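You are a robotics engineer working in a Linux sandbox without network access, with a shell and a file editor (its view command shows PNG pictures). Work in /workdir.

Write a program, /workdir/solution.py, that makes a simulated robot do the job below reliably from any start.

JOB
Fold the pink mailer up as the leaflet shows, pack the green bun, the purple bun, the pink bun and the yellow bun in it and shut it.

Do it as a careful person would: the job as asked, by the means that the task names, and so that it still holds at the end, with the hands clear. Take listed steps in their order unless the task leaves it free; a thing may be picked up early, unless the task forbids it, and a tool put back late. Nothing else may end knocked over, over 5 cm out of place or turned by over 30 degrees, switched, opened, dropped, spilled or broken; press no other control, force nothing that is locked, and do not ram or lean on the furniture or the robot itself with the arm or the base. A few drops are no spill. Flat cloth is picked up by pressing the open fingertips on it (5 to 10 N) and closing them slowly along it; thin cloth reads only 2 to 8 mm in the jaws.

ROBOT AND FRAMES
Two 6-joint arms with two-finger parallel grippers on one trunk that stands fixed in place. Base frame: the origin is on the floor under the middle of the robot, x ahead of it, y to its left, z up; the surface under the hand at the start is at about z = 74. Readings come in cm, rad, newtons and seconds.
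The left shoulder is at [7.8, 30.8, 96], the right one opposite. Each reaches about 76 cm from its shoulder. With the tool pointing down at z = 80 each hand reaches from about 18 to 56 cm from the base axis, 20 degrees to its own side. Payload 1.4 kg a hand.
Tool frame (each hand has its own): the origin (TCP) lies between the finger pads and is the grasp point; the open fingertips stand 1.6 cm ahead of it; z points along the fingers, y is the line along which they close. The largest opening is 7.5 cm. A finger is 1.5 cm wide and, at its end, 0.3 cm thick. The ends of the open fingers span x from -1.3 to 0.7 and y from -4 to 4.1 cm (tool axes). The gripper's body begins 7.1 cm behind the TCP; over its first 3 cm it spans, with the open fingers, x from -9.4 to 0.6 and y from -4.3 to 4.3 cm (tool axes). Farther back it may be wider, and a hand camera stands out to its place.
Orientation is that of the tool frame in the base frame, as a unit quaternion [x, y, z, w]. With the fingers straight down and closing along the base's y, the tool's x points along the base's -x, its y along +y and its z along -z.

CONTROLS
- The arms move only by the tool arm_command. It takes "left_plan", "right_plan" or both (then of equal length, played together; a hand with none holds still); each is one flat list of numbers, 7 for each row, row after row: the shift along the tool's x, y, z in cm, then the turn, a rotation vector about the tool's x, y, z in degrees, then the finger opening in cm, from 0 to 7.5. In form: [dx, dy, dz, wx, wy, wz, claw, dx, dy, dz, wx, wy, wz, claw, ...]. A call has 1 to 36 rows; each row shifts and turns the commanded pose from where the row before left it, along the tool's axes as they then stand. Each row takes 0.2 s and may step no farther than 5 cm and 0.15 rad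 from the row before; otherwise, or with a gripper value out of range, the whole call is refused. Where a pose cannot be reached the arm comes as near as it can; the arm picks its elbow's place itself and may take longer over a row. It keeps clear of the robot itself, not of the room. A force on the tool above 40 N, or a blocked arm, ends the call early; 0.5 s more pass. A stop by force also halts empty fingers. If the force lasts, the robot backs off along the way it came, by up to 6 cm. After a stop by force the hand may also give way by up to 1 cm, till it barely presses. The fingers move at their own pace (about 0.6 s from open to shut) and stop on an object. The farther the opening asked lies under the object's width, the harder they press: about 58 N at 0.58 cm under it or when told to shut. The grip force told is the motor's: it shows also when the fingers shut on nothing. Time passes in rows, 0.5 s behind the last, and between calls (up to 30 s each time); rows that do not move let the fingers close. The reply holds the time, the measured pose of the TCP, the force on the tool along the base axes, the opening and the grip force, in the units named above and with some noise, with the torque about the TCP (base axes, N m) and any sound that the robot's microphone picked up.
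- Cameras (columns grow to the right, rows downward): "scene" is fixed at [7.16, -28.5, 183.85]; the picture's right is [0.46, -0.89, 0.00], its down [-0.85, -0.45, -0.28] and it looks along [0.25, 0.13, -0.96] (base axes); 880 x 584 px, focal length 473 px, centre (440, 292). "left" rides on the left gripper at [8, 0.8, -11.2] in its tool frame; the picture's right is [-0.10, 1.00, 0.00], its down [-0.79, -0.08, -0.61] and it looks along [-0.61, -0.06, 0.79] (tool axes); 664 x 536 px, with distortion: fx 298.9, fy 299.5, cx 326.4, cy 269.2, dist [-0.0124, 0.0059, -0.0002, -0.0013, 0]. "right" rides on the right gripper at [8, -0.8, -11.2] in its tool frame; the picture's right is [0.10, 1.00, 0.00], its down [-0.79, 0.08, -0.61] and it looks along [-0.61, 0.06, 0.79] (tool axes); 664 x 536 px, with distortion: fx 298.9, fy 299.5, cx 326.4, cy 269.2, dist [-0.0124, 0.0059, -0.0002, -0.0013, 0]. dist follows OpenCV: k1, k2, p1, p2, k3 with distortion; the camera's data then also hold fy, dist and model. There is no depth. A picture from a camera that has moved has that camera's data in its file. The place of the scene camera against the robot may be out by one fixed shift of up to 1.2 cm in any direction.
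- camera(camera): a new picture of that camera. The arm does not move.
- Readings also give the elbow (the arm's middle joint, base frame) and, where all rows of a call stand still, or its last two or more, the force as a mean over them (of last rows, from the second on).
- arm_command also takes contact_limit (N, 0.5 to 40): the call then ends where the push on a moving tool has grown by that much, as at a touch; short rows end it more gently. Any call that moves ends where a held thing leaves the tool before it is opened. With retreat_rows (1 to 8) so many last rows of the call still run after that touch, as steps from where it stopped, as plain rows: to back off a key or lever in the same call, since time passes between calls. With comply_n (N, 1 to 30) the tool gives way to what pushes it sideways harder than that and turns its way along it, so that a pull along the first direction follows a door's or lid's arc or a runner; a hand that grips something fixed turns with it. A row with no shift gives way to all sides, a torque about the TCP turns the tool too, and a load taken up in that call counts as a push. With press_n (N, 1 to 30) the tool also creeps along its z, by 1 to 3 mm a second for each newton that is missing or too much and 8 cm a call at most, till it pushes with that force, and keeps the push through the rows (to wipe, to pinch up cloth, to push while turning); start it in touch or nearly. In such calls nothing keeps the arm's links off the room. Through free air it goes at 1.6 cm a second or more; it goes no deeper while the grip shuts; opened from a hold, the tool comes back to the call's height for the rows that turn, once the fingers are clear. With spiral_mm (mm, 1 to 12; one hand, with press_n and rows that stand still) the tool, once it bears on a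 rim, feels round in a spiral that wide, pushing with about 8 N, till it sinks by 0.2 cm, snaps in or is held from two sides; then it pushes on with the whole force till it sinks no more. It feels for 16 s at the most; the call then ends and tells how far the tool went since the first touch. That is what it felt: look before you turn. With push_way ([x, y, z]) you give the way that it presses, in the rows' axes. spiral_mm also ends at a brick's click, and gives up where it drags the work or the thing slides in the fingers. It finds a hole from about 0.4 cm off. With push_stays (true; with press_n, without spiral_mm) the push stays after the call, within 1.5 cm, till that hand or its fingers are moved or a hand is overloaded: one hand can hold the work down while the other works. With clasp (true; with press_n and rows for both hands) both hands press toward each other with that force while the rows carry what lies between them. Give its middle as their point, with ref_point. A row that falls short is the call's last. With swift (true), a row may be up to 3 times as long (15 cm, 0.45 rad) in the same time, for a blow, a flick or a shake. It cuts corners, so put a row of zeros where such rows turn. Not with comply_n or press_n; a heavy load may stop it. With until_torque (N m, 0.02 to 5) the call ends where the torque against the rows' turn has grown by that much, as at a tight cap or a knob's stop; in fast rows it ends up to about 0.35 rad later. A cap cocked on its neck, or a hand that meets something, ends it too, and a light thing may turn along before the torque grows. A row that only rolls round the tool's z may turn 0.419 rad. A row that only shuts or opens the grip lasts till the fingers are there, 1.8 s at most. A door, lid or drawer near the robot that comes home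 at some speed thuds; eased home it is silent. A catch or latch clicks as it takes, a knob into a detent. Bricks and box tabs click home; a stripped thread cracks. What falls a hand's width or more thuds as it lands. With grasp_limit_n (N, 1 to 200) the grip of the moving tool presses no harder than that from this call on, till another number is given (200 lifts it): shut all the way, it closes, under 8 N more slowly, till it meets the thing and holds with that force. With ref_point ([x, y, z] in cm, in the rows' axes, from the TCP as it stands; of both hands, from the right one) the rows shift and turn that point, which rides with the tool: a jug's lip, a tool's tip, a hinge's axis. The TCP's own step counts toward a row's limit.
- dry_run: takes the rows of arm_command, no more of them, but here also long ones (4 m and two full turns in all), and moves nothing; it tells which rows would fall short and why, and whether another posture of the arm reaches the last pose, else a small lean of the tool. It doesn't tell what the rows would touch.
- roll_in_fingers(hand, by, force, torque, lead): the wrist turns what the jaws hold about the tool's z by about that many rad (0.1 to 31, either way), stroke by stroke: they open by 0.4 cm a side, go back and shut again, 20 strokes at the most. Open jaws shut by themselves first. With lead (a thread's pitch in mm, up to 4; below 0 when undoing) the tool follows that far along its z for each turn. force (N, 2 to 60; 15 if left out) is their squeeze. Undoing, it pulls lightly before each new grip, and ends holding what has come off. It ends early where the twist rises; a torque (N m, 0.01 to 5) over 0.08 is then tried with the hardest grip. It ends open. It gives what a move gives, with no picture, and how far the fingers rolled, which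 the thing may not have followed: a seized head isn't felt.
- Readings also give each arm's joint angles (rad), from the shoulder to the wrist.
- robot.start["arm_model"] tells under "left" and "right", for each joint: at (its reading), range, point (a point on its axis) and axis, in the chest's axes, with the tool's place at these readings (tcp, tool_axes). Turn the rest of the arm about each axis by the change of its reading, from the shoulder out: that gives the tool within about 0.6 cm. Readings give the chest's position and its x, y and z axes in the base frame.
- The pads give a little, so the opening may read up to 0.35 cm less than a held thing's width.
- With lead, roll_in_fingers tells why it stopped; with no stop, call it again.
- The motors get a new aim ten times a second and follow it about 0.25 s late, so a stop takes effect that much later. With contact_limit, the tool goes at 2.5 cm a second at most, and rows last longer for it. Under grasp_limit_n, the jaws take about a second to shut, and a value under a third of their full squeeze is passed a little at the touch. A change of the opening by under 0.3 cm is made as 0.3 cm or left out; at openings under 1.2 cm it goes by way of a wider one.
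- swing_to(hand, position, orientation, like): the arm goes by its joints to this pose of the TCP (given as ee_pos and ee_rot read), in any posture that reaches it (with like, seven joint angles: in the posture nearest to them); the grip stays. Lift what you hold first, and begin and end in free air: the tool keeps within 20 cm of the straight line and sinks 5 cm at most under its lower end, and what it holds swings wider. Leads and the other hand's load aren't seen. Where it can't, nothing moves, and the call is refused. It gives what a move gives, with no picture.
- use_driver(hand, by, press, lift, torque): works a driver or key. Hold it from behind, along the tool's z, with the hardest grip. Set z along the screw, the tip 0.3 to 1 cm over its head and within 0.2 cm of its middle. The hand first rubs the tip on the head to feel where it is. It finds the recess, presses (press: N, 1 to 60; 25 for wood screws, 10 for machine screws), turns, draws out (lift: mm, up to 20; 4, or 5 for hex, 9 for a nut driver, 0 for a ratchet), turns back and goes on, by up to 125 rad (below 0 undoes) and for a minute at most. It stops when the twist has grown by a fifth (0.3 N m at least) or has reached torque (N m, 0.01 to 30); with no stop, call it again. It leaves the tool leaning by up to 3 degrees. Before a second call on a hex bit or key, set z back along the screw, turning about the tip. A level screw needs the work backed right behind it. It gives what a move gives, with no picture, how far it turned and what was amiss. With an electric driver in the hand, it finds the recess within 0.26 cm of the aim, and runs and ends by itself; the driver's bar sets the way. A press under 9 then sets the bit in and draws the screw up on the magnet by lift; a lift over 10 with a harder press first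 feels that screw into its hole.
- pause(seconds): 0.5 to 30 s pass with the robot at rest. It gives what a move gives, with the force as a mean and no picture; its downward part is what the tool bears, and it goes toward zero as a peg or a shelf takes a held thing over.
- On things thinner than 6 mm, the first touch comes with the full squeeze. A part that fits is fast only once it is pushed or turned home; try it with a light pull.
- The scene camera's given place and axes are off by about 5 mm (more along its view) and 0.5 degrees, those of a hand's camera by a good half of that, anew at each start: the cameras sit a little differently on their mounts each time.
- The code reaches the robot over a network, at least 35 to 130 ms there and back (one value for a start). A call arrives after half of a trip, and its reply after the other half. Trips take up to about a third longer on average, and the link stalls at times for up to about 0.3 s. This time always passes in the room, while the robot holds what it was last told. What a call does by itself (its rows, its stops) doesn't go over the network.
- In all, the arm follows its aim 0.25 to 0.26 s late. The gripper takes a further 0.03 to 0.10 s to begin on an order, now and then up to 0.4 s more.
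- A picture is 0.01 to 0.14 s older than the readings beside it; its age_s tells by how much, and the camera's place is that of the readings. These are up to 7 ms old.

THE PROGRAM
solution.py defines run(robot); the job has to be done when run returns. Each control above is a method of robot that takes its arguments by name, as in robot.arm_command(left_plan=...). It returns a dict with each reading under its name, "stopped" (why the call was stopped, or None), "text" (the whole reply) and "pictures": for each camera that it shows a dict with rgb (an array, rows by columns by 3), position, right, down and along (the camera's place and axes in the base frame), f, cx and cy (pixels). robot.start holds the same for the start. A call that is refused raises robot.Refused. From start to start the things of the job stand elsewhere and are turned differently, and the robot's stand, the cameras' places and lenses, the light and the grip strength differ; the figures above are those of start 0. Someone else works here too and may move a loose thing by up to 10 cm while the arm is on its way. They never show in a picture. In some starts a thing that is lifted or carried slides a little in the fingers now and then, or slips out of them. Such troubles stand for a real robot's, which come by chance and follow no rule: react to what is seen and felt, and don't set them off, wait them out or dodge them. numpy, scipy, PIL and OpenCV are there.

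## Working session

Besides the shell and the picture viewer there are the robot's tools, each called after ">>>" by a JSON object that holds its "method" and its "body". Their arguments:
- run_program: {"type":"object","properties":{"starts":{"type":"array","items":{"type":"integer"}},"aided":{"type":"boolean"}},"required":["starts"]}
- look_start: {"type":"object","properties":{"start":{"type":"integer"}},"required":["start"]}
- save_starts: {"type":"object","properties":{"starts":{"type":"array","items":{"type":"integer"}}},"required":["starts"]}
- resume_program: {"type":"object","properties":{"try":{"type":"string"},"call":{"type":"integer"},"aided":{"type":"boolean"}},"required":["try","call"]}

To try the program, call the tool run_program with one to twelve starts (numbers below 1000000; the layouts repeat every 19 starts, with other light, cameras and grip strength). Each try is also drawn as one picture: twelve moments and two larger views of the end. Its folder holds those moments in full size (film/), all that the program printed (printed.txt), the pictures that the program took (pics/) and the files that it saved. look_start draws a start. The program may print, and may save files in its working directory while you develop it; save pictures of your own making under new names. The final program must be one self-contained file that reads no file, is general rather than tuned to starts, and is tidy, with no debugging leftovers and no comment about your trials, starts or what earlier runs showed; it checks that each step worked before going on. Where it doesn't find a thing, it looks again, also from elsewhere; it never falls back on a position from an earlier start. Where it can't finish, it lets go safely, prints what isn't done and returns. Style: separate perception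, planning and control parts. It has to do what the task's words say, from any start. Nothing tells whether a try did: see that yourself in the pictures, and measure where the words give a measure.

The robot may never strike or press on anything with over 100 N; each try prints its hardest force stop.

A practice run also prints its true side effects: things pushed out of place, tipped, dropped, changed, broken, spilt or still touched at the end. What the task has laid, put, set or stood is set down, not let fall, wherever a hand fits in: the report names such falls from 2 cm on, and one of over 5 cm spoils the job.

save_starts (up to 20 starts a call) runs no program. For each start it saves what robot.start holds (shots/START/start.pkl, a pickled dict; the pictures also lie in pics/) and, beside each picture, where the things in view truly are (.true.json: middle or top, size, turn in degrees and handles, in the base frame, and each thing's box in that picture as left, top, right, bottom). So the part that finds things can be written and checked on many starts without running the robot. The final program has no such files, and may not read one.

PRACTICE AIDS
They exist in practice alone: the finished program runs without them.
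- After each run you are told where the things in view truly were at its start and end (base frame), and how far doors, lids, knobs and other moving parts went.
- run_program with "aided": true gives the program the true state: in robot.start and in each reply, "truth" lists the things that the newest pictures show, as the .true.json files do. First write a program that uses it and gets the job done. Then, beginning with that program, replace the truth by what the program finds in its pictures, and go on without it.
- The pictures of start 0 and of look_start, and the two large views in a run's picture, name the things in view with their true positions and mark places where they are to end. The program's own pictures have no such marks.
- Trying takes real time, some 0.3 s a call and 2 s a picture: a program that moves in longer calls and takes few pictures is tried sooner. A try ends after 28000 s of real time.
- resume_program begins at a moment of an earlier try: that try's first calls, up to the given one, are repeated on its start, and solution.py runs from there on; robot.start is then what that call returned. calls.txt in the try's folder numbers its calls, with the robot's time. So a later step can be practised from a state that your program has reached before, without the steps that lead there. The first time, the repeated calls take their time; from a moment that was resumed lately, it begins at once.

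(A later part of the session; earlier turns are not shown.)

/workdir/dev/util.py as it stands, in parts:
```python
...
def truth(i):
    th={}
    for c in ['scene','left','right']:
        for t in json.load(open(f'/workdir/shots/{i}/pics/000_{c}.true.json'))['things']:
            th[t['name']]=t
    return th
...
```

View /workdir/pics/rect14.png

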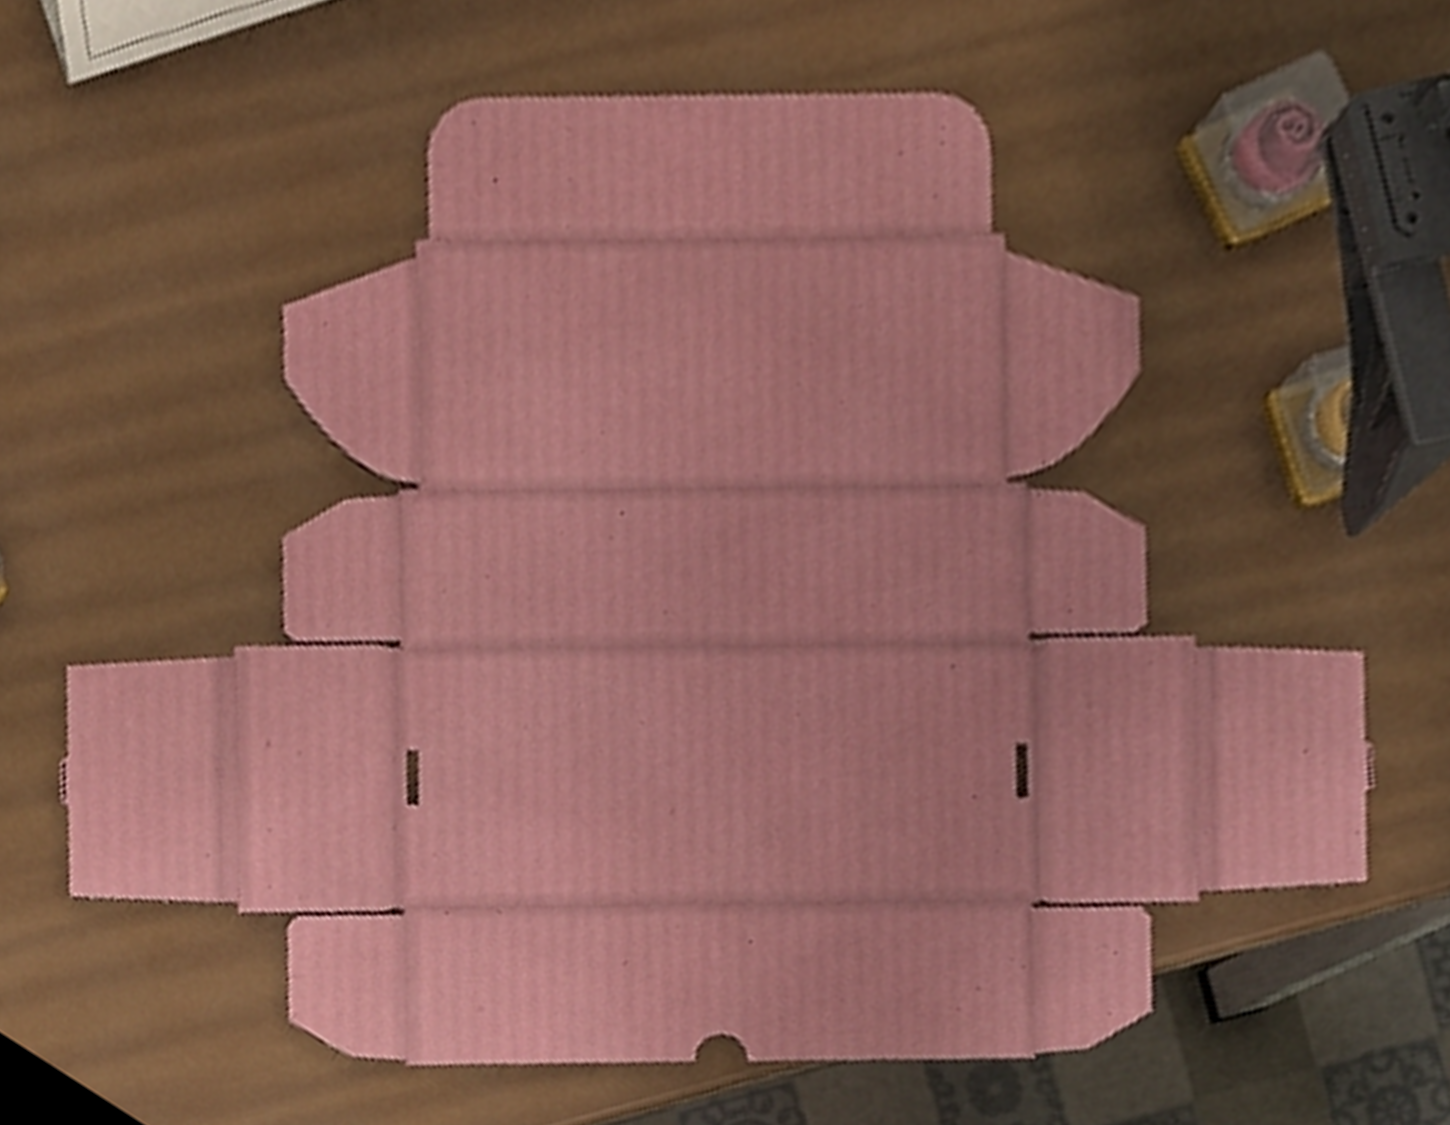

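```bash
cd /workdir; python3 -c "
from PIL import Image
import glob
print(Image.open('runs/002_start0/film.png').size,[Image.open(f).size for f in sorted(glob.glob('runs/002_start0/film/*'))])"
cat > dev/xlib.py <<'E'
"""Experiment library (development only)."""
import numpy as np, time, pickle
from scipy.spatial.transform import Rotation as Ro
np.set_printoptions(precision=2,suppress=True,linewidth=200)
H=('left','right')
def T(p,R=None):
    M=np.eye(4); M[:3,3]=p
    if R is not None: M[:3,:3]=R
    return M
def rot(ax,deg):
    v={'x':[1,0,0],'y':[0,1,0],'z':[0,0,1]}.get(ax) if isinstance(ax,str) else ax
    v=np.array(v,float); return Ro.from_rotvec(v/np.linalg.norm(v)*np.radians(deg)).as_matrix()
DOWN=np.diag([-1.,1,-1])
def interp(A,B,s):
    w=Ro.from_matrix(A[:3,:3].T@B[:3,:3]).as_rotvec()
    return T(A[:3,3]*(1-s)+B[:3,3]*s,A[:3,:3]@Ro.from_rotvec(w*s).as_matrix())
def nrows(A,B,step,turn):
    w=Ro.from_matrix(A[:3,:3].T@B[:3,:3]).magnitude()
    return max(1,int(np.ceil(max(np.linalg.norm(A[:3,3]-B[:3,3])/step,w/turn)-1e-6)))
class Rig:
    def __init__(s,robot):
        s.r=robot; s.st=robot.start; s.truth={}
        if 'left_ee_pos' not in s.st: s.st=robot.pause(seconds=0.5)
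        s.cmd={h:s.meas(h) for h in H}; s.w={h:s.st[h+'_width'] if s.st[h+'_width']>0.7 else 0 for h in H}
        s.note(robot.start)
    def note(s,r):
        for t in r.get('truth') or []: s.truth[t['name'].replace('pink mailer ','')]=t
    def meas(s,h): return T(s.st[h+'_ee_pos'],Ro.from_quat(s.st[h+'_ee_rot']).as_matrix())
    def force(s,h): return np.array(s.st.get(h+'_mean force',s.st[h+'_ft_force']))
    def play(s,paths,**kw):
        n=max(len(p) for p in paths.values())
        for k in range(0,n,36):
            a={}
            for h,p in paths.items():
                p=(p+[p[-1]]*(n-len(p)))[k:k+36]; rows=[]; A=s.cmd[h]
                for B,w in p:
                    D=np.linalg.inv(A)@B
                    rows+=list(D[:3,3])+list(Ro.from_matrix(D[:3,:3]).as_rotvec(degrees=True))+[w]; A=B
                a[h+'_plan']=[round(float(x),4) for x in rows]; s.cmd[h]=A; s.w[h]=w
            s.st=s.r.arm_command(**a,**kw); s.note(s.st)
            extra=[l for l in s.st['text'].split('\n') if not l.startswith(('t:','left_','right_','chest','left joints allow','right joints allow'))]
            if extra or s.st['stopped']: print('  !!',s.st['t'],s.st['stopped'],extra)
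            if s.st['stopped']:
                for h in paths: s.cmd[h]=s.meas(h)
                return s.st
        return s.st
    def path(s,h,goals,w=None,step=3.0,turn=0.12,hold=0):
        if isinstance(goals,np.ndarray): goals=[goals]
        A=s.cmd[h]; out=[]; w=s.w[h] if w is None else w
        for B in goals:
            n=nrows(A,B,step,turn); out+=[(interp(A,B,(i+1)/n),w) for i in range(n)]; A=B
        return out+[(A,w)]*hold
    def go(s,h,goals,w=None,step=3.0,turn=0.12,hold=0,**kw): return s.play({h:s.path(h,goals,w,step,turn,hold)},**kw)
    def pic(s,c):
        r=s.r.camera(camera=c); s.note(r); s.last=r.get('truth'); return r['pictures'][c]
    def show(s,h,tag='',F=None):
        M=s.meas(h); C=s.cmd[h]; f=s.force(h); p=M[:3,3]; e=M[:3,3]-C[:3,3]
        w=Ro.from_matrix(M[:3,:3]@C[:3,:3].T).as_rotvec(degrees=True)
        if F is not None: p=(np.linalg.inv(F)@M)[:3,3]; e=F[:3,:3].T@e; f=F[:3,:3].T@f; w=F[:3,:3].T@w
        print(tag,h[0],'t=%.1f'%s.st['t'],'p',p,'err',e,'rot',w.round(1),'F',f.round(1),'w',s.st[h+'_width'])
    def angles(s):
        ab=lambda n:''.join(x[0] for x in n.replace('pink mailer ','').split())
        m=s.truth['pink mailer']
        print('   box',m['centre'],m['yaw'],m['tilt'],' '.join('%s=%.0f'%(ab(t['name']),t['now']) for t in sorted(s.st.get('truth') or s.last,key=lambda t:t['name']) if 'now' in t))
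    def box(s):
        m=s.truth['pink mailer']; y=(m['yaw']+180)%180-90
        return T([m['centre'][0],m['centre'][1],74.0],rot('z',y))
E
cat > solution.py <<'E'
import sys; sys.path.insert(0,'/workdir/dev')
from xlib import *
def run(robot):
    g=Rig(robot); F=g.box()
    # right finger seen by the left camera
    g.play({'right':g.path('right',T([36,-8,88],DOWN),w=0),'left':g.path('left',T([36,10,92],rot('x',-50)@rot('z',90)@DOWN))})
    g.show('left'); g.show('right'); g.pic('left'); g.pic('right')
    g.go('right',T([36,-8,88],rot('z',90)@DOWN),w=3); g.pic('left'); g.pic('right')
    g.go('left',T([30,35,95],DOWN))
    # press on the base
    for z in [3,2.2,1.8,1.4,1.0,0.6,0.6,0.2,3]:
        g.go('right',F@T([0,-8,z],DOWN),w=0,hold=3); g.show('right','z %.1f'%z,F)
    g.pic('right')
E
```

```text
(1280, 1000) [(640, 400), (640, 400), (640, 400), (640, 400), (640, 400), (640, 400), (640, 400), (640, 400), (640, 400), (640, 400), (640, 400), (640, 400)]
```

>>> {"method": "run_program", "body": {"starts": [14], "aided": true}}

```text
start 14: the program ran to its end; ended at 26 s after 17 calls; force stops 0; side effects: none; picture: runs/003_start14/film.png
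truly, at the start (base frame, cm): pink mailer middle [38.9, -10.8, 74.1], turned -105.0 degrees; green bun middle [54.7, 17.6, 76.0], turned -72.0 degrees; pink mailer inside top [39.2, -10.9, 74.3], turned -105.0 degrees; purple bun middle [66.8, 16.0, 76.0], turned 28.0 degrees; pink bun middle [56.4, -37.9, 76.0], turned -170.0 degrees; yellow bun middle [45.4, -38.2, 76.0], turned -177.0 degrees; pink mailer right wall top middle [34.0, -29.6, 74.1], turned to -0.0 degrees (shut 90.0, open 0.0); pink mailer right outer wall middle [34.8, -26.3, 74.1], turned to -0.0 degrees (shut 90.0, open 0.0); pink mailer right inner wall middle [33.1, -32.9, 74.1], turned to -0.0 degrees (shut 90.0, open 0.0); pink mailer right back ear middle [43.0, -27.1, 74.1], turned to 0.0 degrees (shut 90.0, open 0.0); pink mailer right front ear middle [27.3, -23.0, 74.1], turned to -0.0 degrees (shut 90.0, open 0.0); pink mailer right lid wing middle [51.2, -28.4, 74.1], turned to 0.0 degrees (shut 90.0, open 0.0); pink mailer back wall middle [46.9, -12.9, 74.1], turned to -0.0 degrees (shut 90.0, open 0.0); pink mailer front wall middle [30.8, -8.7, 74.1], turned to 0.0 degrees (shut 90.0, open 0.0); pink mailer lid middle [54.8, -14.9, 74.1], turned to -0.0 degrees (shut 90.0, open 0.0); pink mailer tuck flap middle [62.3, -16.8, 74.1], turned to -0.0 degrees (shut 90.0, open 0.0)
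truly, at the end (base frame, cm): pink mailer middle [38.9, -10.8, 74.2], turned -105.0 degrees; green bun middle [54.7, 17.6, 76.0], turned -72.0 degrees; pink mailer inside top [39.2, -10.9, 74.3], turned -105.0 degrees; purple bun middle [66.8, 16.0, 76.0], turned 28.0 degrees; pink bun middle [56.4, -37.9, 76.0], turned -170.0 degrees; yellow bun middle [45.4, -38.2, 76.0], turned -177.0 degrees; pink mailer right outer wall middle [34.8, -26.3, 74.2], turned to 0.0 degrees (shut 90.0, open 0.0); pink mailer right front ear middle [27.3, -23.0, 74.2], turned to 0.0 degrees (shut 90.0, open 0.0); pink mailer right back ear middle [43.0, -27.1, 74.2], turned to 0.0 degrees (shut 90.0, open 0.0); pink mailer right wall top middle [34.0, -29.6, 74.2], turned to -0.0 degrees (shut 90.0, open 0.0); pink mailer front wall middle [30.8, -8.7, 74.2], turned to 0.0 degrees (shut 90.0, open 0.0); pink mailer back wall middle [46.9, -12.9, 74.2], turned to 0.0 degrees (shut 90.0, open 0.0); pink mailer right inner wall middle [33.1, -32.9, 74.2], turned to -0.0 degrees (shut 90.0, open 0.0); pink mailer right lid wing middle [51.2, -28.4, 74.2], turned to 0.0 degrees (shut 90.0, open 0.0); pink mailer lid middle [54.8, -14.9, 74.2], turned to -0.0 degrees (shut 90.0, open 0.0); pink mailer left outer wall middle [42.9, 4.7, 74.2], turned to -0.0 degrees (shut 90.0, open 0.0)
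truly, parts that move: pink mailer right wall top turns from 90 (shut) to 0 (open) degrees: -0 at the start, -0 to -0 on the way, -0 at the end; pink mailer right outer wall turns from 90 (shut) to 0 (open) degrees: -0 at the start, -0 to -0 on the way, 0 at the end; pink mailer right inner wall turns from 90 (shut) to 0 (open) degrees: -0 at the start, -0 to -0 on the way, -0 at the end; pink mailer right back ear turns from 90 (shut) to 0 (open) degrees: 0 at the start, 0 to 0 on the way, 0 at the end; pink mailer right front ear turns from 90 (shut) to 0 (open) degrees: -0 at the start, -0 to -0 on the way, 0 at the end; pink mailer right lid wing turns from 90 (shut) to 0 (open) degrees: 0 at the start, 0 to 0 on the way, 0 at the end; pink mailer back wall turns from 90 (shut) to 0 (open) degrees: -0 at the start, -0 to -0 on the way, 0 at the end; pink mailer front wall turns from 90 (shut) to 0 (open) degrees: 0 at the start, 0 to 0 on the way, 0 at the end
 l t=3.6 p [35.97 10.12 91.92] err [-0.03  0.12 -0.08] rot [ 0.4  0.1 -0. ] F [ 0.9 -0.2  0.7] w 7.5
 r t=3.6 p [36.07 -8.02 88.22] err [ 0.07 -0.02  0.22] rot [ 0.3 -0.   0.1] F [-0.8 -1.  -0.4] w 0.0
z 3.0 r t=15.2 p [ 0.06 -8.    3.03] err [0.06 0.   0.03] rot [ 0.  -0.2  0.4] F [-0.2 -0.5  0.2] w 0.0
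z 2.2 r t=16.6 p [ 0.03 -7.94  2.35] err [0.03 0.06 0.15] rot [ 0.2 -0.3  0.4] F [-0.4  0.2  0.7] w 0.0
z 1.8 r t=17.9 p [-0.01 -8.04  1.96] err [-0.01 -0.04  0.16] rot [ 0.1 -0.2  0.3] F [-0.1  0.1  0.6] w 0.0
z 1.4 r t=19.3 p [-0.01 -8.05  1.73] err [-0.01 -0.05  0.33] rot [ 0.  -0.2  0.3] F [-0.3 -0.2  5.7] w 0.0
z 1.0 r t=20.7 p [-0.07 -8.03  1.64] err [-0.07 -0.03  0.64] rot [0.1 0.  0.3] F [ 0.8 -0.8 15.6] w 0.0
z 0.6 r t=22.0 p [-0.12 -7.99  1.54] err [-0.12  0.01  0.94] rot [0.4 0.5 0.3] F [ 1.4 -1.4 23.4] w 0.0
z 0.6 r t=23.4 p [-0.12 -7.99  1.54] err [-0.12  0.01  0.94] rot [0.4 0.5 0.3] F [ 1.5 -1.5 23.4] w 0.0
z 0.2 r t=24.8 p [-0.34 -8.15  1.39] err [-0.34 -0.15  1.19] rot [0.2 1.1 0.3] F [ 2.2 -1.7 29. ] w 0.0
z 3.0 r t=26.1 p [-0.16 -8.02  2.84] err [-0.16 -0.02 -0.16] rot [0.2 0.3 0.3] F [ 0.   0.1 -0.7] w 0.0
```

```bash
cd /workdir; cat > dev/mont.py <<'E'
import sys, cv2, numpy as np
# usage: mont.py out cols scale files...
out,cols,sc=sys.argv[1],int(sys.argv[2]),float(sys.argv[3]); fs=sys.argv[4:]
ims=[]
for f in fs:
    crop=None
    if ':' in f: f,c=f.split(':'); crop=list(map(int,c.split(',')))
    im=cv2.imread(f)
    if crop: im=im[crop[1]:crop[3],crop[0]:crop[2]]
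    im=cv2.resize(im,None,fx=sc,fy=sc,interpolation=cv2.INTER_AREA if sc<1 else cv2.INTER_CUBIC)
    im=(255*(im/255.)**0.75).astype(np.uint8)
    cv2.putText(im,f.split('/')[-1][:-4],(3,14),0,0.5,(0,255,255),1); ims.append(im)
h=max(i.shape[0] for i in ims); w=max(i.shape[1] for i in ims)
W=np.zeros((h*((len(ims)+cols-1)//cols),w*cols,3),np.uint8)
for k,i in enumerate(ims): W[(k//cols)*h:(k//cols)*h+i.shape[0],(k%cols)*w:(k%cols)*w+i.shape[1]]=i
cv2.imwrite('/workdir/pics/'+out+'.png',W)
E
ls runs/003_start14/pics/*.png; python3 dev/mont.py m 2 1 runs/003_start14/pics/00[1-9]_*.png
```

```text
runs/003_start14/pics/000_left.png
runs/003_start14/pics/000_right.png
runs/003_start14/pics/000_scene.png
runs/003_start14/pics/002_left.png
runs/003_start14/pics/003_right.png
runs/003_start14/pics/006_left.png
runs/003_start14/pics/007_right.png
runs/003_start14/pics/021_right.png
```

View /workdir/pics/m.png

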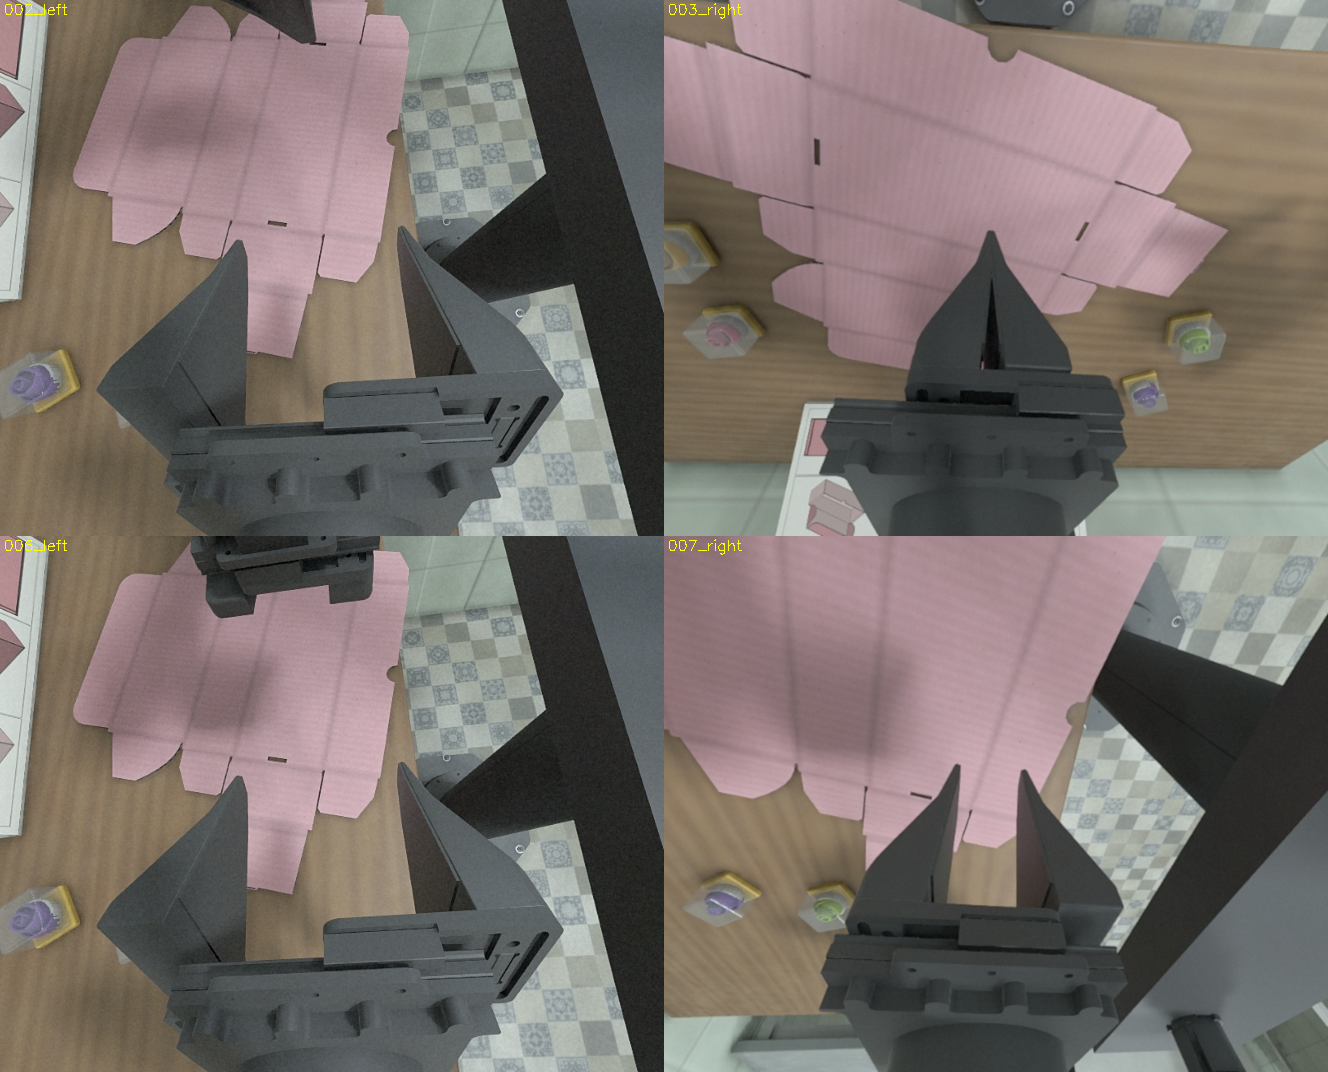

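View /workdir/runs/003_start14/film.png

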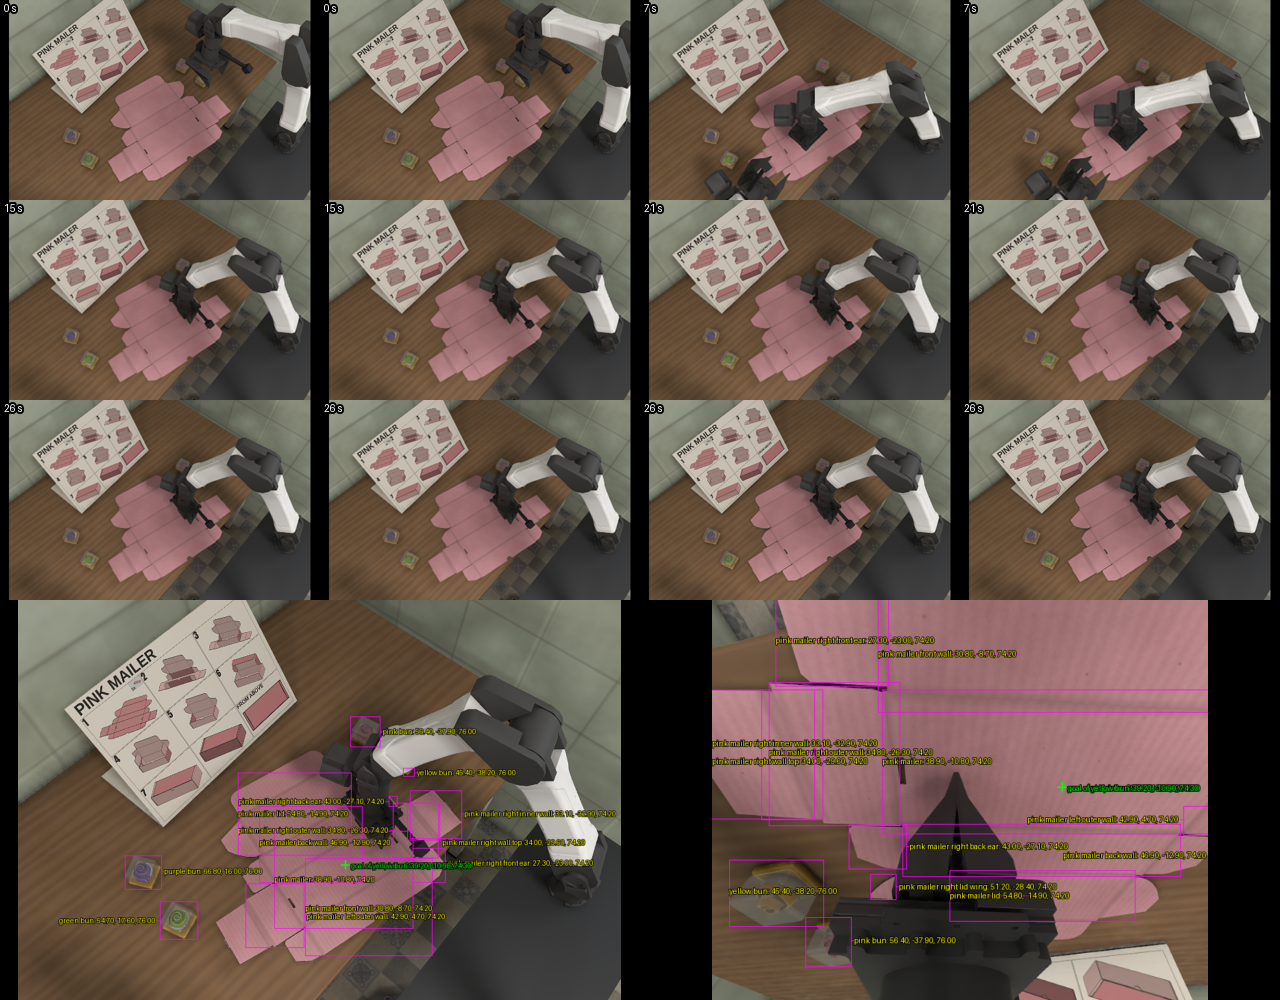

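```bash
cd /workdir; cat >> dev/xlib.py <<'E'
def frame(z,x):
    z=np.array(z,float); z/=np.linalg.norm(z); x=np.array(x,float); x-=z*(x@z); x/=np.linalg.norm(x)
    return np.stack([x,np.cross(z,x),z],1)
def tip(p,R,off=(0,0,1.6)): return T(np.array(p,float)-R@np.array(off,float),R)
def sd(a): return np.sin(np.radians(a))
def cd(a): return np.cos(np.radians(a))
E
cat > solution.py <<'E'
import sys; sys.path.insert(0,'/workdir/dev')
from xlib import *
def run(robot):
    g=Rig(robot); F=g.box()
    RL=rot('x',-20)@rot('z',-20)@DOWN
    def R1(e): return frame([0,cd(e),-sd(e)],[0,0,1])
    def R2(e): return frame([0,cd(e),-sd(e)],[-1,0,0])
    g.play({'left':g.path('left',[F@tip([0,9,8],RL),F@tip([0,9,0.0],RL)],w=0,hold=2),
            'right':g.path('right',F@tip([-2.8,-28,8],R1(55)),w=0)})
    g.show('left','',F); g.pic('scene')
    for name,R,w,off in [('xup55',R1(55),0,(0,0,1.6)),('spat30',R2(30),5,(0,-2.7,1.6)),('spat55',R2(55),5,(0,-2.7,1.6))]:
        g.go('right',F@tip([-2.8,-28,6],R,off),w=w)
        for z in [0.6,0.2,-0.2]:
            g.go('right',F@tip([-2.8,-27.5,z],R,off),hold=2); g.show('right',name,F)
        for y,z in [(-26.3,-0.1),(-25.7,-0.1),(-25.2,-0.1),(-25.0,0.4),(-24.8,1.0),(-24.3,1.5),(-23,2)]:
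            g.go('right',F@tip([-2.8,y,z],R,off),step=0.3,hold=2); g.show('right',str((y,z)),F); g.angles()
            if y in(-25.2,-24.3): g.pic('right')
        g.go('right',[F@tip([-2.8,-29,3],R,off),F@tip([-2.8,-29,6],R,off)]); g.angles()
E
```

```text
(no output)
```

>>> {"method": "run_program", "body": {"starts": [13], "aided": true}}

```text
start 13: the program ran to its end; ended at 60 s after 44 calls; force stops 1, the hardest at 40 N; side effects: bun mailer is still touched; picture: runs/004_start13/film.png
truly, at the start (base frame, cm): pink mailer middle [31.5, 1.4, 74.1], turned -74.0 degrees; green bun middle [34.7, 26.3, 76.0], turned -165.0 degrees; pink mailer inside top [31.9, 1.5, 74.3], turned -74.0 degrees; purple bun middle [43.8, 34.7, 76.0], turned -28.0 degrees; pink bun middle [61.8, -26.4, 76.0], turned -8.0 degrees; yellow bun middle [49.9, -32.2, 76.0], turned -12.0 degrees; pink mailer right outer wall middle [35.9, -14.0, 74.1], turned to -0.0 degrees (shut 90.0, open 0.0); pink mailer right front ear middle [27.7, -15.1, 74.1], turned to -0.0 degrees (shut 90.0, open 0.0); pink mailer right wall top middle [36.9, -17.4, 74.1], turned to -0.0 degrees (shut 90.0, open 0.0); pink mailer right back ear middle [43.4, -10.6, 74.1], turned to 0.0 degrees (shut 90.0, open 0.0); pink mailer right inner wall middle [37.8, -20.6, 74.1], turned to -0.0 degrees (shut 90.0, open 0.0); pink mailer front wall middle [23.6, -0.9, 74.1], turned to 0.0 degrees (shut 90.0, open 0.0); pink mailer left outer wall middle [27.1, 16.7, 74.1], turned to -0.0 degrees (shut 90.0, open 0.0); pink mailer left back ear middle [35.3, 17.8, 74.1], turned to 0.0 degrees (shut 90.0, open 0.0); pink mailer left wall top middle [26.2, 20.1, 74.1], turned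 to -0.0 degrees (shut 90.0, open 0.0); pink mailer back wall middle [39.5, 3.6, 74.1], turned to -0.0 degrees (shut 90.0, open 0.0)
truly, at the end (base frame, cm): pink mailer middle [31.4, 1.7, 74.1], turned -75.0 degrees; green bun middle [34.7, 26.3, 76.0], turned -165.0 degrees; pink mailer inside top [31.8, 1.9, 74.3], turned -75.0 degrees; purple bun middle [43.8, 34.7, 76.0], turned -28.0 degrees; pink bun middle [61.8, -26.4, 76.0], turned -8.0 degrees; yellow bun middle [50.3, -32.3, 76.0], turned -12.0 degrees; pink mailer left outer wall middle [27.2, 17.2, 74.2], turned to 0.0 degrees (shut 90.0, open 0.0); pink mailer left back ear middle [35.4, 18.1, 74.2], turned to 0.0 degrees (shut 90.0, open 0.0); pink mailer left wall top middle [26.2, 20.5, 74.2], turned to -0.0 degrees (shut 90.0, open 0.0); pink mailer left front ear middle [19.6, 13.8, 74.2], turned to 0.0 degrees (shut 90.0, open 0.0); pink mailer right inner wall middle [37.5, -20.3, 74.2], turned to -0.0 degrees (shut 90.0, open 0.0); pink mailer right wall top middle [36.6, -17.0, 74.2], turned to -0.0 degrees (shut 90.0, open 0.0); pink mailer back wall middle [39.5, 4.0, 74.1], turned to -0.0 degrees (shut 90.0, open 0.0); pink mailer left inner wall middle [25.3, 23.8, 74.2], turned to -0.0 degrees (shut 90.0, open 0.0); pink mailer front wall middle [23.5, -0.5, 74.2], turned to 0.0 degrees (shut 90.0, open 0.0); pink mailer right outer wall middle [35.7, -13.7, 74.2], turned to 0.0 degrees (shut 90.0, open 0.0)
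truly, parts that move: pink mailer right outer wall turns from 90 (shut) to 0 (open) degrees: -0 at the start, -0 to -0 on the way, 0 at the end; pink mailer right front ear turns from 90 (shut) to 0 (open) degrees: -0 at the start, -0 to -0 on the way, 0 at the end; pink mailer right wall top turns from 90 (shut) to 0 (open) degrees: -0 at the start, -0 to -0 on the way, -0 at the end; pink mailer right back ear turns from 90 (shut) to 0 (open) degrees: 0 at the start, 0 to 0 on the way, 0 at the end; pink mailer right inner wall turns from 90 (shut) to 0 (open) degrees: -0 at the start, -0 to -0 on the way, -0 at the end; pink mailer front wall turns from 90 (shut) to 0 (open) degrees: 0 at the start, 0 to 0 on the way, 0 at the end; pink mailer left outer wall turns from 90 (shut) to 0 (open) degrees: -0 at the start, -0 to -0 on the way, 0 at the end; pink mailer left back ear turns from 90 (shut) to 0 (open) degrees: 0 at the start, 0 to 0 on the way, 0 at the end
 40 N']
spat55 r t=44.1 p [ -2.79 -26.19   3.54] err [0.01 0.02 0.08] rot [-0.2 -0.4  0.3] F [-0.4 -0.2  0.1] w 5.04
  !! 45.3 None ['stops so far: 1, the hardest at 40 N']
spat55 r t=45.3 p [ -2.88 -26.17   3.18] err [-0.08  0.04  0.12] rot [-0.1 -0.2  0.3] F [-0.4  0.   0.6] w 5.04
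  !! 46.5 None ['stops so far: 1, the hardest at 40 N']
spat55 r t=46.5 p [ -2.83 -26.17   2.78] err [-0.03  0.03  0.12] rot [-0.1 -0.3  0.3] F [-0.4 -0.   0.5] w 5.04
  !! 48.5 None ['stops so far: 1, the hardest at 40 N']
(-26.3, -0.1) r t=48.5 p [ -2.9  -25.32   2.78] err [-0.1  -0.32  0.02] rot [-0.8 -0.1  0.4] F [ 1.4 -3.3  3.1] w 5.04
   box [31.4, 1.7, 74.1] -75.0 0 bw=-0 lbe=0 lfe=0 liw=-0 low=0 lwt=-0 rfe=0 riw=-0 row=0 rwt=0
  !! 49.9 None ['stops so far: 1, the hardest at 40 N']
(-25.7, -0.1) r t=49.9 p [ -2.88 -24.81   2.79] err [-0.08 -0.4   0.03] rot [-0.9  0.   0.4] F [ 0.9 -3.2  3. ] w 5.04
   box [31.4, 1.7, 74.1] -75.0 0 bw=-0 lbe=0 lfe=0 liw=-0 low=0 lwt=-0 rfe=0 riw=-0 row=0 rwt=-0
  !! 51.3 None ['stops so far: 1, the hardest at 40 N']
(-25.2, -0.1) r t=51.3 p [ -2.89 -24.37   2.78] err [-0.09 -0.46  0.02] rot [-1.1 -0.1  0.4] F [ 1.3 -4.   4.5] w 5.04
   box [31.4, 1.7, 74.1] -75.0 0 bw=-0 lbe=0 lfe=0 liw=-0 low=0 lwt=-0 rfe=0 riw=-0 row=0 rwt=-0
  !! 52.8 None ['stops so far: 1, the hardest at 40 N']
(-25.0, 0.4) r t=52.8 p [ -2.92 -23.9    3.12] err [-0.12 -0.19 -0.14] rot [-0.7  0.   0.4] F [ 0.7 -0.4 -1. ] w 5.04
   box [31.4, 1.7, 74.1] -75.0 0 bw=-0 lbe=0 lfe=0 liw=-0 low=0 lwt=-0 rfe=0 riw=-0 row=0 rwt=-0
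  !! 54.4 None ['stops so far: 1, the hardest at 40 N']
(-24.8, 1.0) r t=54.4 p [ -2.85 -23.77   3.78] err [-0.05 -0.27 -0.08] rot [-0.7 -0.3  0.4] F [ 0.1 -0.2 -0.7] w 5.04
   box [31.4, 1.7, 74.1] -75.0 0 bw=-0 lbe=0 lfe=0 liw=-0 low=0 lwt=-0 rfe=0 riw=-0 row=0 rwt=-0
  !! 56.0 None ['stops so far: 1, the hardest at 40 N']
(-24.3, 1.5) r t=56.0 p [ -2.87 -23.2    4.25] err [-0.07 -0.19 -0.11] rot [-0.6 -0.3  0.4] F [ 1.  -0.5 -0.4] w 5.04
   box [31.4, 1.7, 74.1] -75.0 0 bw=-0 lbe=0 lfe=0 liw=-0 low=0 lwt=-0 rfe=0 riw=-0 row=0 rwt=-0
  !! 58.1 None ['stops so far: 1, the hardest at 40 N']
(-23, 2) r t=58.1 p [ -2.93 -21.91   4.75] err [-0.13 -0.2  -0.11] rot [-0.5  0.2  0.4] F [ 1.  -0.9 -0.4] w 5.04
   box [31.4, 1.7, 74.1] -75.0 0 bw=-0 lbe=0 lfe=0 liw=-0 low=0 lwt=-0 rfe=0 riw=-0 row=0 rwt=-0
  !! 59.5 None ['stops so far: 1, the hardest at 40 N']
   box [31.4, 1.7, 74.1] -75.0 0 bw=-0 fw=0 lbe=0 lfe=0 liw=-0 low=0 lwt=-0 riw=-0 row=0 rwt=-0
```

```bash
cd /workdir; grep -v 'stops so far' runs/004_start13/printed.txt | head -42 | cut -c1-150; grep -m1 '!!' runs/004_start13/printed.txt; python3 dev/mont.py m 3 1.6 $(for f in runs/004_start13/pics/0[0-4][1-9]_right.png runs/004_start13/pics/0[1-4]0_right.png; do echo $f:180,130,480,340; done | sort)
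```

```text
 l t=2.7 p [-0.02  9.41  2.27] err [0. 0. 0.] rot [0. 0. 0.] F [0.2 0.6 1.2] w 0.0
xup55 r t=5.6 p [ -2.9  -28.53   2.  ] err [-0.1  -0.11  0.09] rot [-0.6 -0.   0.6] F [-0.3 -0.   0.4] w 0.0
xup55 r t=6.8 p [ -2.9  -28.53   1.57] err [-0.1  -0.11  0.06] rot [-0.5  0.2  0.7] F [-0.4  0.3  1. ] w 0.0
xup55 r t=8.0 p [ -2.87 -28.47   1.5 ] err [-0.07 -0.05  0.39] rot [0.1 0.3 0.4] F [-1.7 -2.2  5.4] w 0.0
(-26.3, -0.1) r t=10.2 p [ -2.87 -27.48   1.54] err [-0.07 -0.27  0.33] rot [ 0.1 -0.   0.3] F [-0.3 -5.6  6.2] w 0.0
   box [31.5, 1.4, 74.1] -74.0 0 bw=0 fw=0 lbe=0 lfe=0 liw=-0 low=0 lwt=-0 riw=-0 row=0 rwt=-0
(-25.7, -0.1) r t=11.6 p [ -2.83 -26.94   1.56] err [-0.03 -0.33  0.35] rot [ 0.1 -0.2  0.2] F [-0.4 -6.3  6.6] w 0.0
   box [31.5, 1.4, 74.1] -74.0 0 bw=0 fw=0 lbe=0 lfe=0 liw=-0 low=0 lwt=-0 riw=-0 row=0 rwt=-0
(-25.2, -0.1) r t=12.9 p [ -2.84 -26.4    1.55] err [-0.04 -0.28  0.34] rot [ 0.1 -0.2  0.2] F [-0.6 -5.5  5.8] w 0.0
   box [31.5, 1.4, 74.1] -74.0 0 bw=0 lbe=0 lfe=0 liw=-0 low=0 lwt=-0 rfe=0 riw=-0 row=0 rwt=-0
(-25.0, 0.4) r t=14.4 p [ -2.78 -26.25   1.67] err [ 0.02 -0.33 -0.04] rot [-0.5 -0.1  0.1] F [ 0.7 -4.2  1.3] w 0.0
   box [31.5, 1.5, 74.1] -74.0 0 bw=-0 lbe=0 lfe=0 liw=-0 low=0 lwt=-0 rfe=0 riw=-0 row=0 rwt=-0
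(-24.8, 1.0) r t=16.1 p [ -2.87 -26.03   2.17] err [-0.07 -0.31 -0.14] rot [-0.5  0.   0.1] F [ 0.3  0.2 -0.7] w 0.0
   box [31.5, 1.5, 74.1] -74.0 0 bw=-0 lbe=0 lfe=0 liw=-0 low=0 lwt=-0 rfe=0 riw=-0 row=0 rwt=0
(-24.3, 1.5) r t=17.6 p [ -2.84 -25.48   2.73] err [-0.04 -0.27 -0.08] rot [-0.5  0.1  0.3] F [ 0.8 -1.  -0.5] w 0.0
   box [31.5, 1.5, 74.1] -74.0 0 bw=-0 lbe=0 lfe=0 liw=-0 low=0 lwt=-0 rfe=0 riw=-0 row=0 rwt=0
(-23, 2) r t=19.7 p [ -3.03 -24.02   3.24] err [-0.23 -0.1  -0.07] rot [-0.4  0.4  0.2] F [ 0.7 -0.5 -0.8] w 0.0
   box [31.5, 1.5, 74.1] -74.0 0 bw=-0 lbe=0 lfe=0 liw=-0 low=0 lwt=-0 rfe=0 riw=-0 row=0 rwt=0
   box [31.5, 1.5, 74.1] -74.0 0 bw=-0 fw=0 lbe=0 lfe=0 liw=-0 low=0 lwt=-0 riw=-0 row=0 rwt=0
spat30 r t=25.9 p [ -2.82 -27.78   3.93] err [-0.02 -0.24  0.19] rot [-0.4 -0.1  0.1] F [-0.7  0.5  0.2] w 5.04
spat30 r t=27.1 p [ -2.85 -27.77   3.62] err [-0.05 -0.23  0.28] rot [-0.4  0.1  0.1] F [-0.6  0.2  0.3] w 5.04
spat30 r t=28.3 p [ -2.91 -27.71   3.11] err [-0.11 -0.18  0.17] rot [-0.3  0.1  0.2] F [-1.   0.4  0.6] w 5.04
(-26.3, -0.1) r t=30.3 p [ -3.03 -26.43   2.98] err [-0.23 -0.09 -0.06] rot [-0.4  0.4  0.4] F [ 1.2 -0.9 -0.8] w 5.04
   box [31.5, 1.5, 74.1] -74.0 0 bw=-0 fw=0 lbe=0 lfe=0 liw=-0 low=0 lwt=-0 riw=-0 row=0 rwt=0
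(-25.7, -0.1) r t=31.7 p [ -3.07 -25.9    2.99] err [-0.27 -0.16 -0.05] rot [-0.4  0.4  0.4] F [ 0.7 -1.2 -1. ] w 5.04
   box [31.5, 1.5, 74.1] -74.0 0 bw=-0 lbe=0 lfe=0 liw=-0 low=0 lwt=-0 rfe=0 riw=-0 row=0 rwt=0
(-25.2, -0.1) r t=33.1 p [ -2.95 -25.44   2.97] err [-0.15 -0.21 -0.07] rot [-0.4  0.5  0.3] F [ 0.9 -1.2 -0.5] w 5.04
   box [31.4, 1.7, 74.1] -75.0 0 bw=0 lbe=0 lfe=0 liw=-0 low=0 lwt=-0 rfe=0 riw=-0 row=0 rwt=0
(-25.0, 0.4) r t=34.6 p [ -3.06 -25.26   3.5 ] err [-0.26 -0.23 -0.04] rot [-0.5  0.3  0.5] F [ 1.1 -0.9 -0.8] w 5.04
   box [31.4, 1.7, 74.1] -75.0 0 bw=0 lbe=0 lfe=0 liw=-0 low=0 lwt=-0 rfe=0 riw=-0 row=0 rwt=0
(-24.8, 1.0) r t=36.2 p [ -3.01 -24.99   4.03] err [-0.21 -0.15 -0.11] rot [-0.5  0.3  0.5] F [ 0.6 -0.7 -0.4] w 5.04
   box [31.4, 1.7, 74.1] -75.0 0 bw=0 lbe=0 lfe=0 liw=-0 low=0 lwt=-0 rfe=0 riw=-0 row=0 rwt=0
(-24.3, 1.5) r t=37.8 p [ -3.02 -24.49   4.6 ] err [-0.22 -0.15 -0.04] rot [-0.5  0.3  0.5] F [ 0.9 -1.  -0.5] w 5.04
   box [31.4, 1.7, 74.1] -75.0 0 bw=0 lbe=0 lfe=0 liw=-0 low=0 lwt=-0 rfe=0 riw=-0 row=0 rwt=0
(-23, 2) r t=39.9 p [ -3.02 -23.21   4.97] err [-0.22 -0.17 -0.17] rot [-0.5  0.2  0.3] F [ 0.6 -1.2 -0.9] w 5.04
   box [31.4, 1.7, 74.1] -75.0 0 bw=-0 lbe=0 lfe=0 liw=-0 low=0 lwt=-0 rfe=0 riw=-0 row=0 rwt=0
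   box [31.4, 1.7, 74.1] -75.0 0 bw=-0 fw=0 lbe=0 lfe=0 liw=-0 low=0 lwt=-0 riw=-0 row=0 rwt=0
spat55 r t=44.1 p [ -2.79 -26.19   3.54] err [0.01 0.02 0.08] rot [-0.2 -0.4  0.3] F [-0.4 -0.2  0.1] w 5.04
spat55 r t=45.3 p [ -2.88 -26.17   3.18] err [-0.08  0.04  0.12] rot [-0.1 -0.2  0.3] F [-0.4  0.   0.6] w 5.04
spat55 r t=46.5 p [ -2.83 -26.17   2.78] err [-0.03  0.03  0.12] rot [-0.1 -0.3  0.3] F [-0.4 -0.   0.5] w 5.04
(-26.3, -0.1) r t=48.5 p [ -2.9  -25.32   2.78] err [-0.1  -0.32  0.02] rot [-0.8 -0.1  0.4] F [ 1.4 -3.3  3.1] w 5.04
   box [31.4, 1.7, 74.1] -75.0 0 bw=-0 lbe=0 lfe=0 liw=-0 low=0 lwt=-0 rfe=0 riw=-0 row=0 rwt=0
  !! 2.7 stopped in row 11 (left hand): the force on the tool passed its limit at 40 N (the readings are from after the stop); the commanded pose is now the measured one ['stops so far: 1, the hardest at 40 N', 'stopped in row 11 (left hand): the force on the tool passed its limit at 40 N (the readings are from after the stop); the commanded pose is now the measured one'][ WARN:0@0.082] global loadsave.cpp:275 findDecoder imread_('runs/004_start13/pics/0[1-4]0_right.png'): can't open/read file: check file path/integrity
Traceback (most recent call last):
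  File "/workdir/dev/mont.py", line 9, in <module>
    if crop: im=im[crop[1]:crop[3],crop[0]:crop[2]]
                ~~^^^^^^^^^^^^^^^^^^^^^^^^^^^^^^^^^
TypeError: 'NoneType' object is not subscriptable
```

View /workdir/pics/m.png

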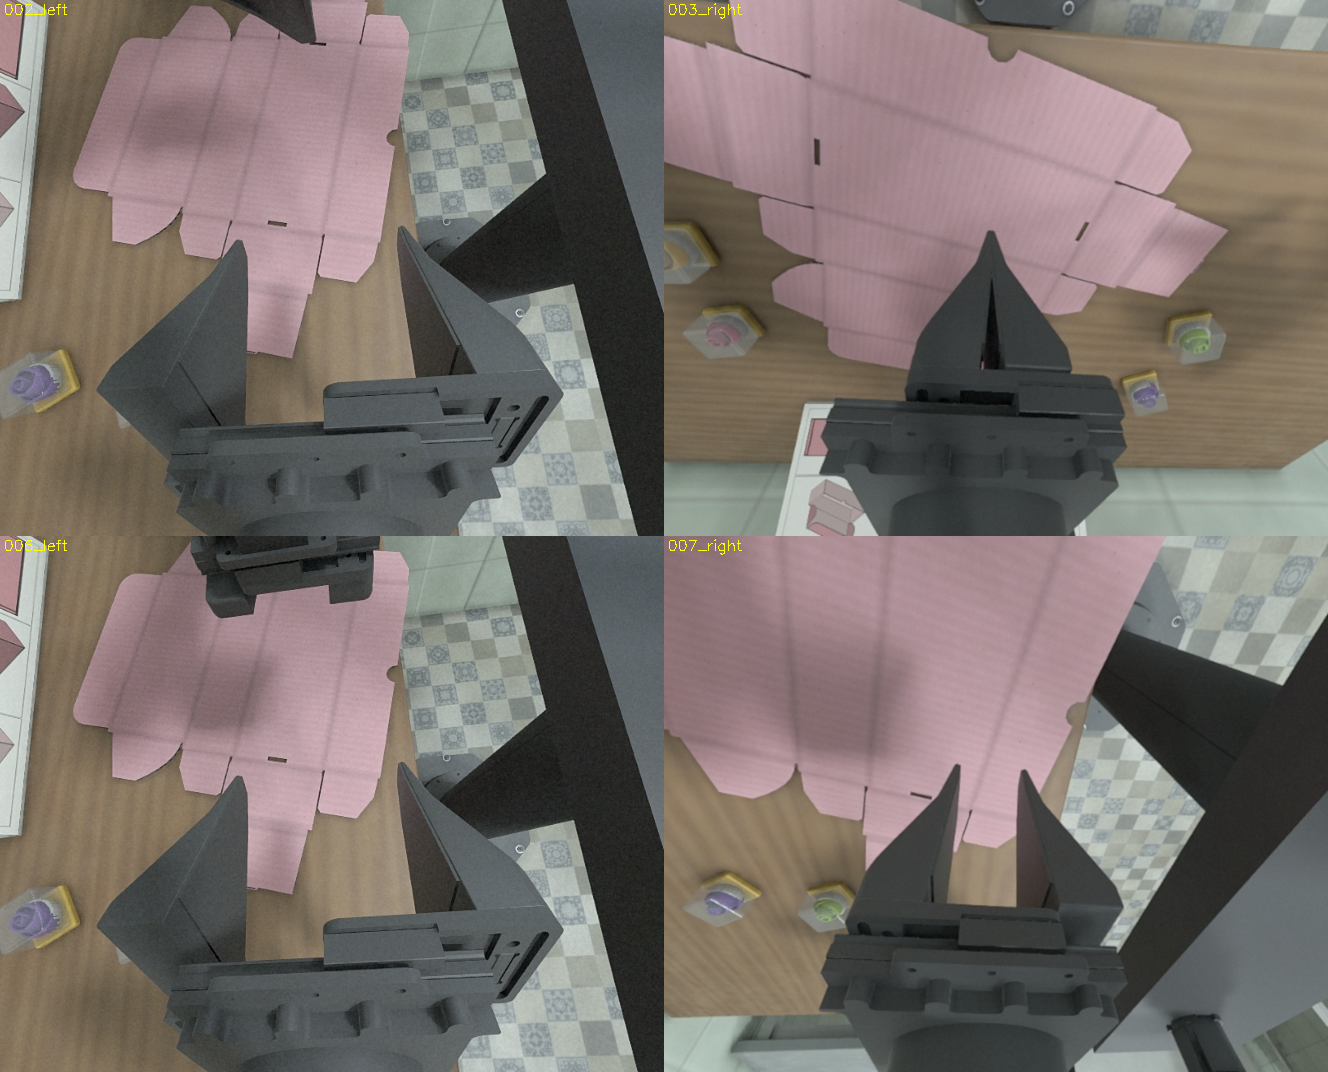

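```bash
cd /workdir; python3 - <<'E'
s=open('dev/xlib.py').read()
s=s.replace("H=('left','right')","""H=('left','right')
def print(*a):
    with open('log.txt','a') as f: f.write(' '.join(str(x) for x in a)+'\\n')""")
s=s.replace("'right joints allow'))]","'right joints allow','stops so far','stopped in'))]")
s=s.replace("if extra or s.st['stopped']: print('  !!',s.st['t'],s.st['stopped'],extra)","if extra or (s.st['stopped'] and 'contact_limit' not in kw): print('  !!',s.st['t'],s.st['stopped'],extra)")
s=s.replace("    def pic(s,c):","""    def shift(s,h,d,**kw):
        return s.go(h,T(s.cmd[h][:3,3]+np.array(d,float),s.cmd[h][:3,:3]),**kw)
    def touch(s,h,lim=4.0):
        '''creep down till the hand bears on something; returns the measured z there'''
        for i in range(25):
            s.shift(h,[0,0,-0.3],hold=1)
            if s.force(h)[2]>lim: return s.meas(h)[2,3]
    def pic(s,c):""")
open('dev/xlib.py','w').write(s)
E
cat > solution.py <<'E'
import sys; sys.path.insert(0,'/workdir/dev')
from xlib import *
def run(robot):
    g=Rig(robot); F=g.box()
    RL=rot('x',-20)@rot('z',-20)@DOWN
    def R1(e): return frame([0,cd(e),-sd(e)],[0,0,1])
    def R2(e): return frame([0,cd(e),-sd(e)],[-1,0,0])
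    g.play({'left':g.path('left',[F@tip([0,9,8],RL),F@tip([0,9,1.5],RL)],w=0,hold=2),
            'right':g.path('right',F@tip([-2.8,-28,8],R1(55)),w=0)})
    g.touch('left'); g.shift('left',[0,0,-0.4],hold=2)
    g.show('left','',F); g.pic('scene')
    for name,R,w,off in [('xup55',R1(55),0,(0,0,1.6)),('spat30',R2(30),5,(0,-2.7,1.6)),('spat55',R2(55),5,(0,-2.7,1.6))]:
        g.go('right',[F@tip([-2.8,-28,6],R,off),F@tip([-2.8,-28,0.6],R,off)],w=w,step=1.5)
        z0=g.touch('right',3)-(F@tip([0,0,0],R,off))[2,3]; print(name,'z0',z0)
        for y,z in [(-26.3,-0.2),(-25.7,-0.2),(-25.2,-0.2),(-24.7,-0.2),(-24.5,0.4),(-24.4,1.0),(-24.2,1.5),(-23,2)]:
            g.go('right',F@tip([-2.8,y,z+z0],R,off),step=0.3,hold=2); g.show('right',str((y,z)),F); g.angles()
            if y in(-24.7,-24.4): g.pic('right')
        g.go('right',[F@tip([-2.8,-29,3],R,off),F@tip([-2.8,-29,6],R,off)]); g.angles()
E
```

```text
(no output)
```

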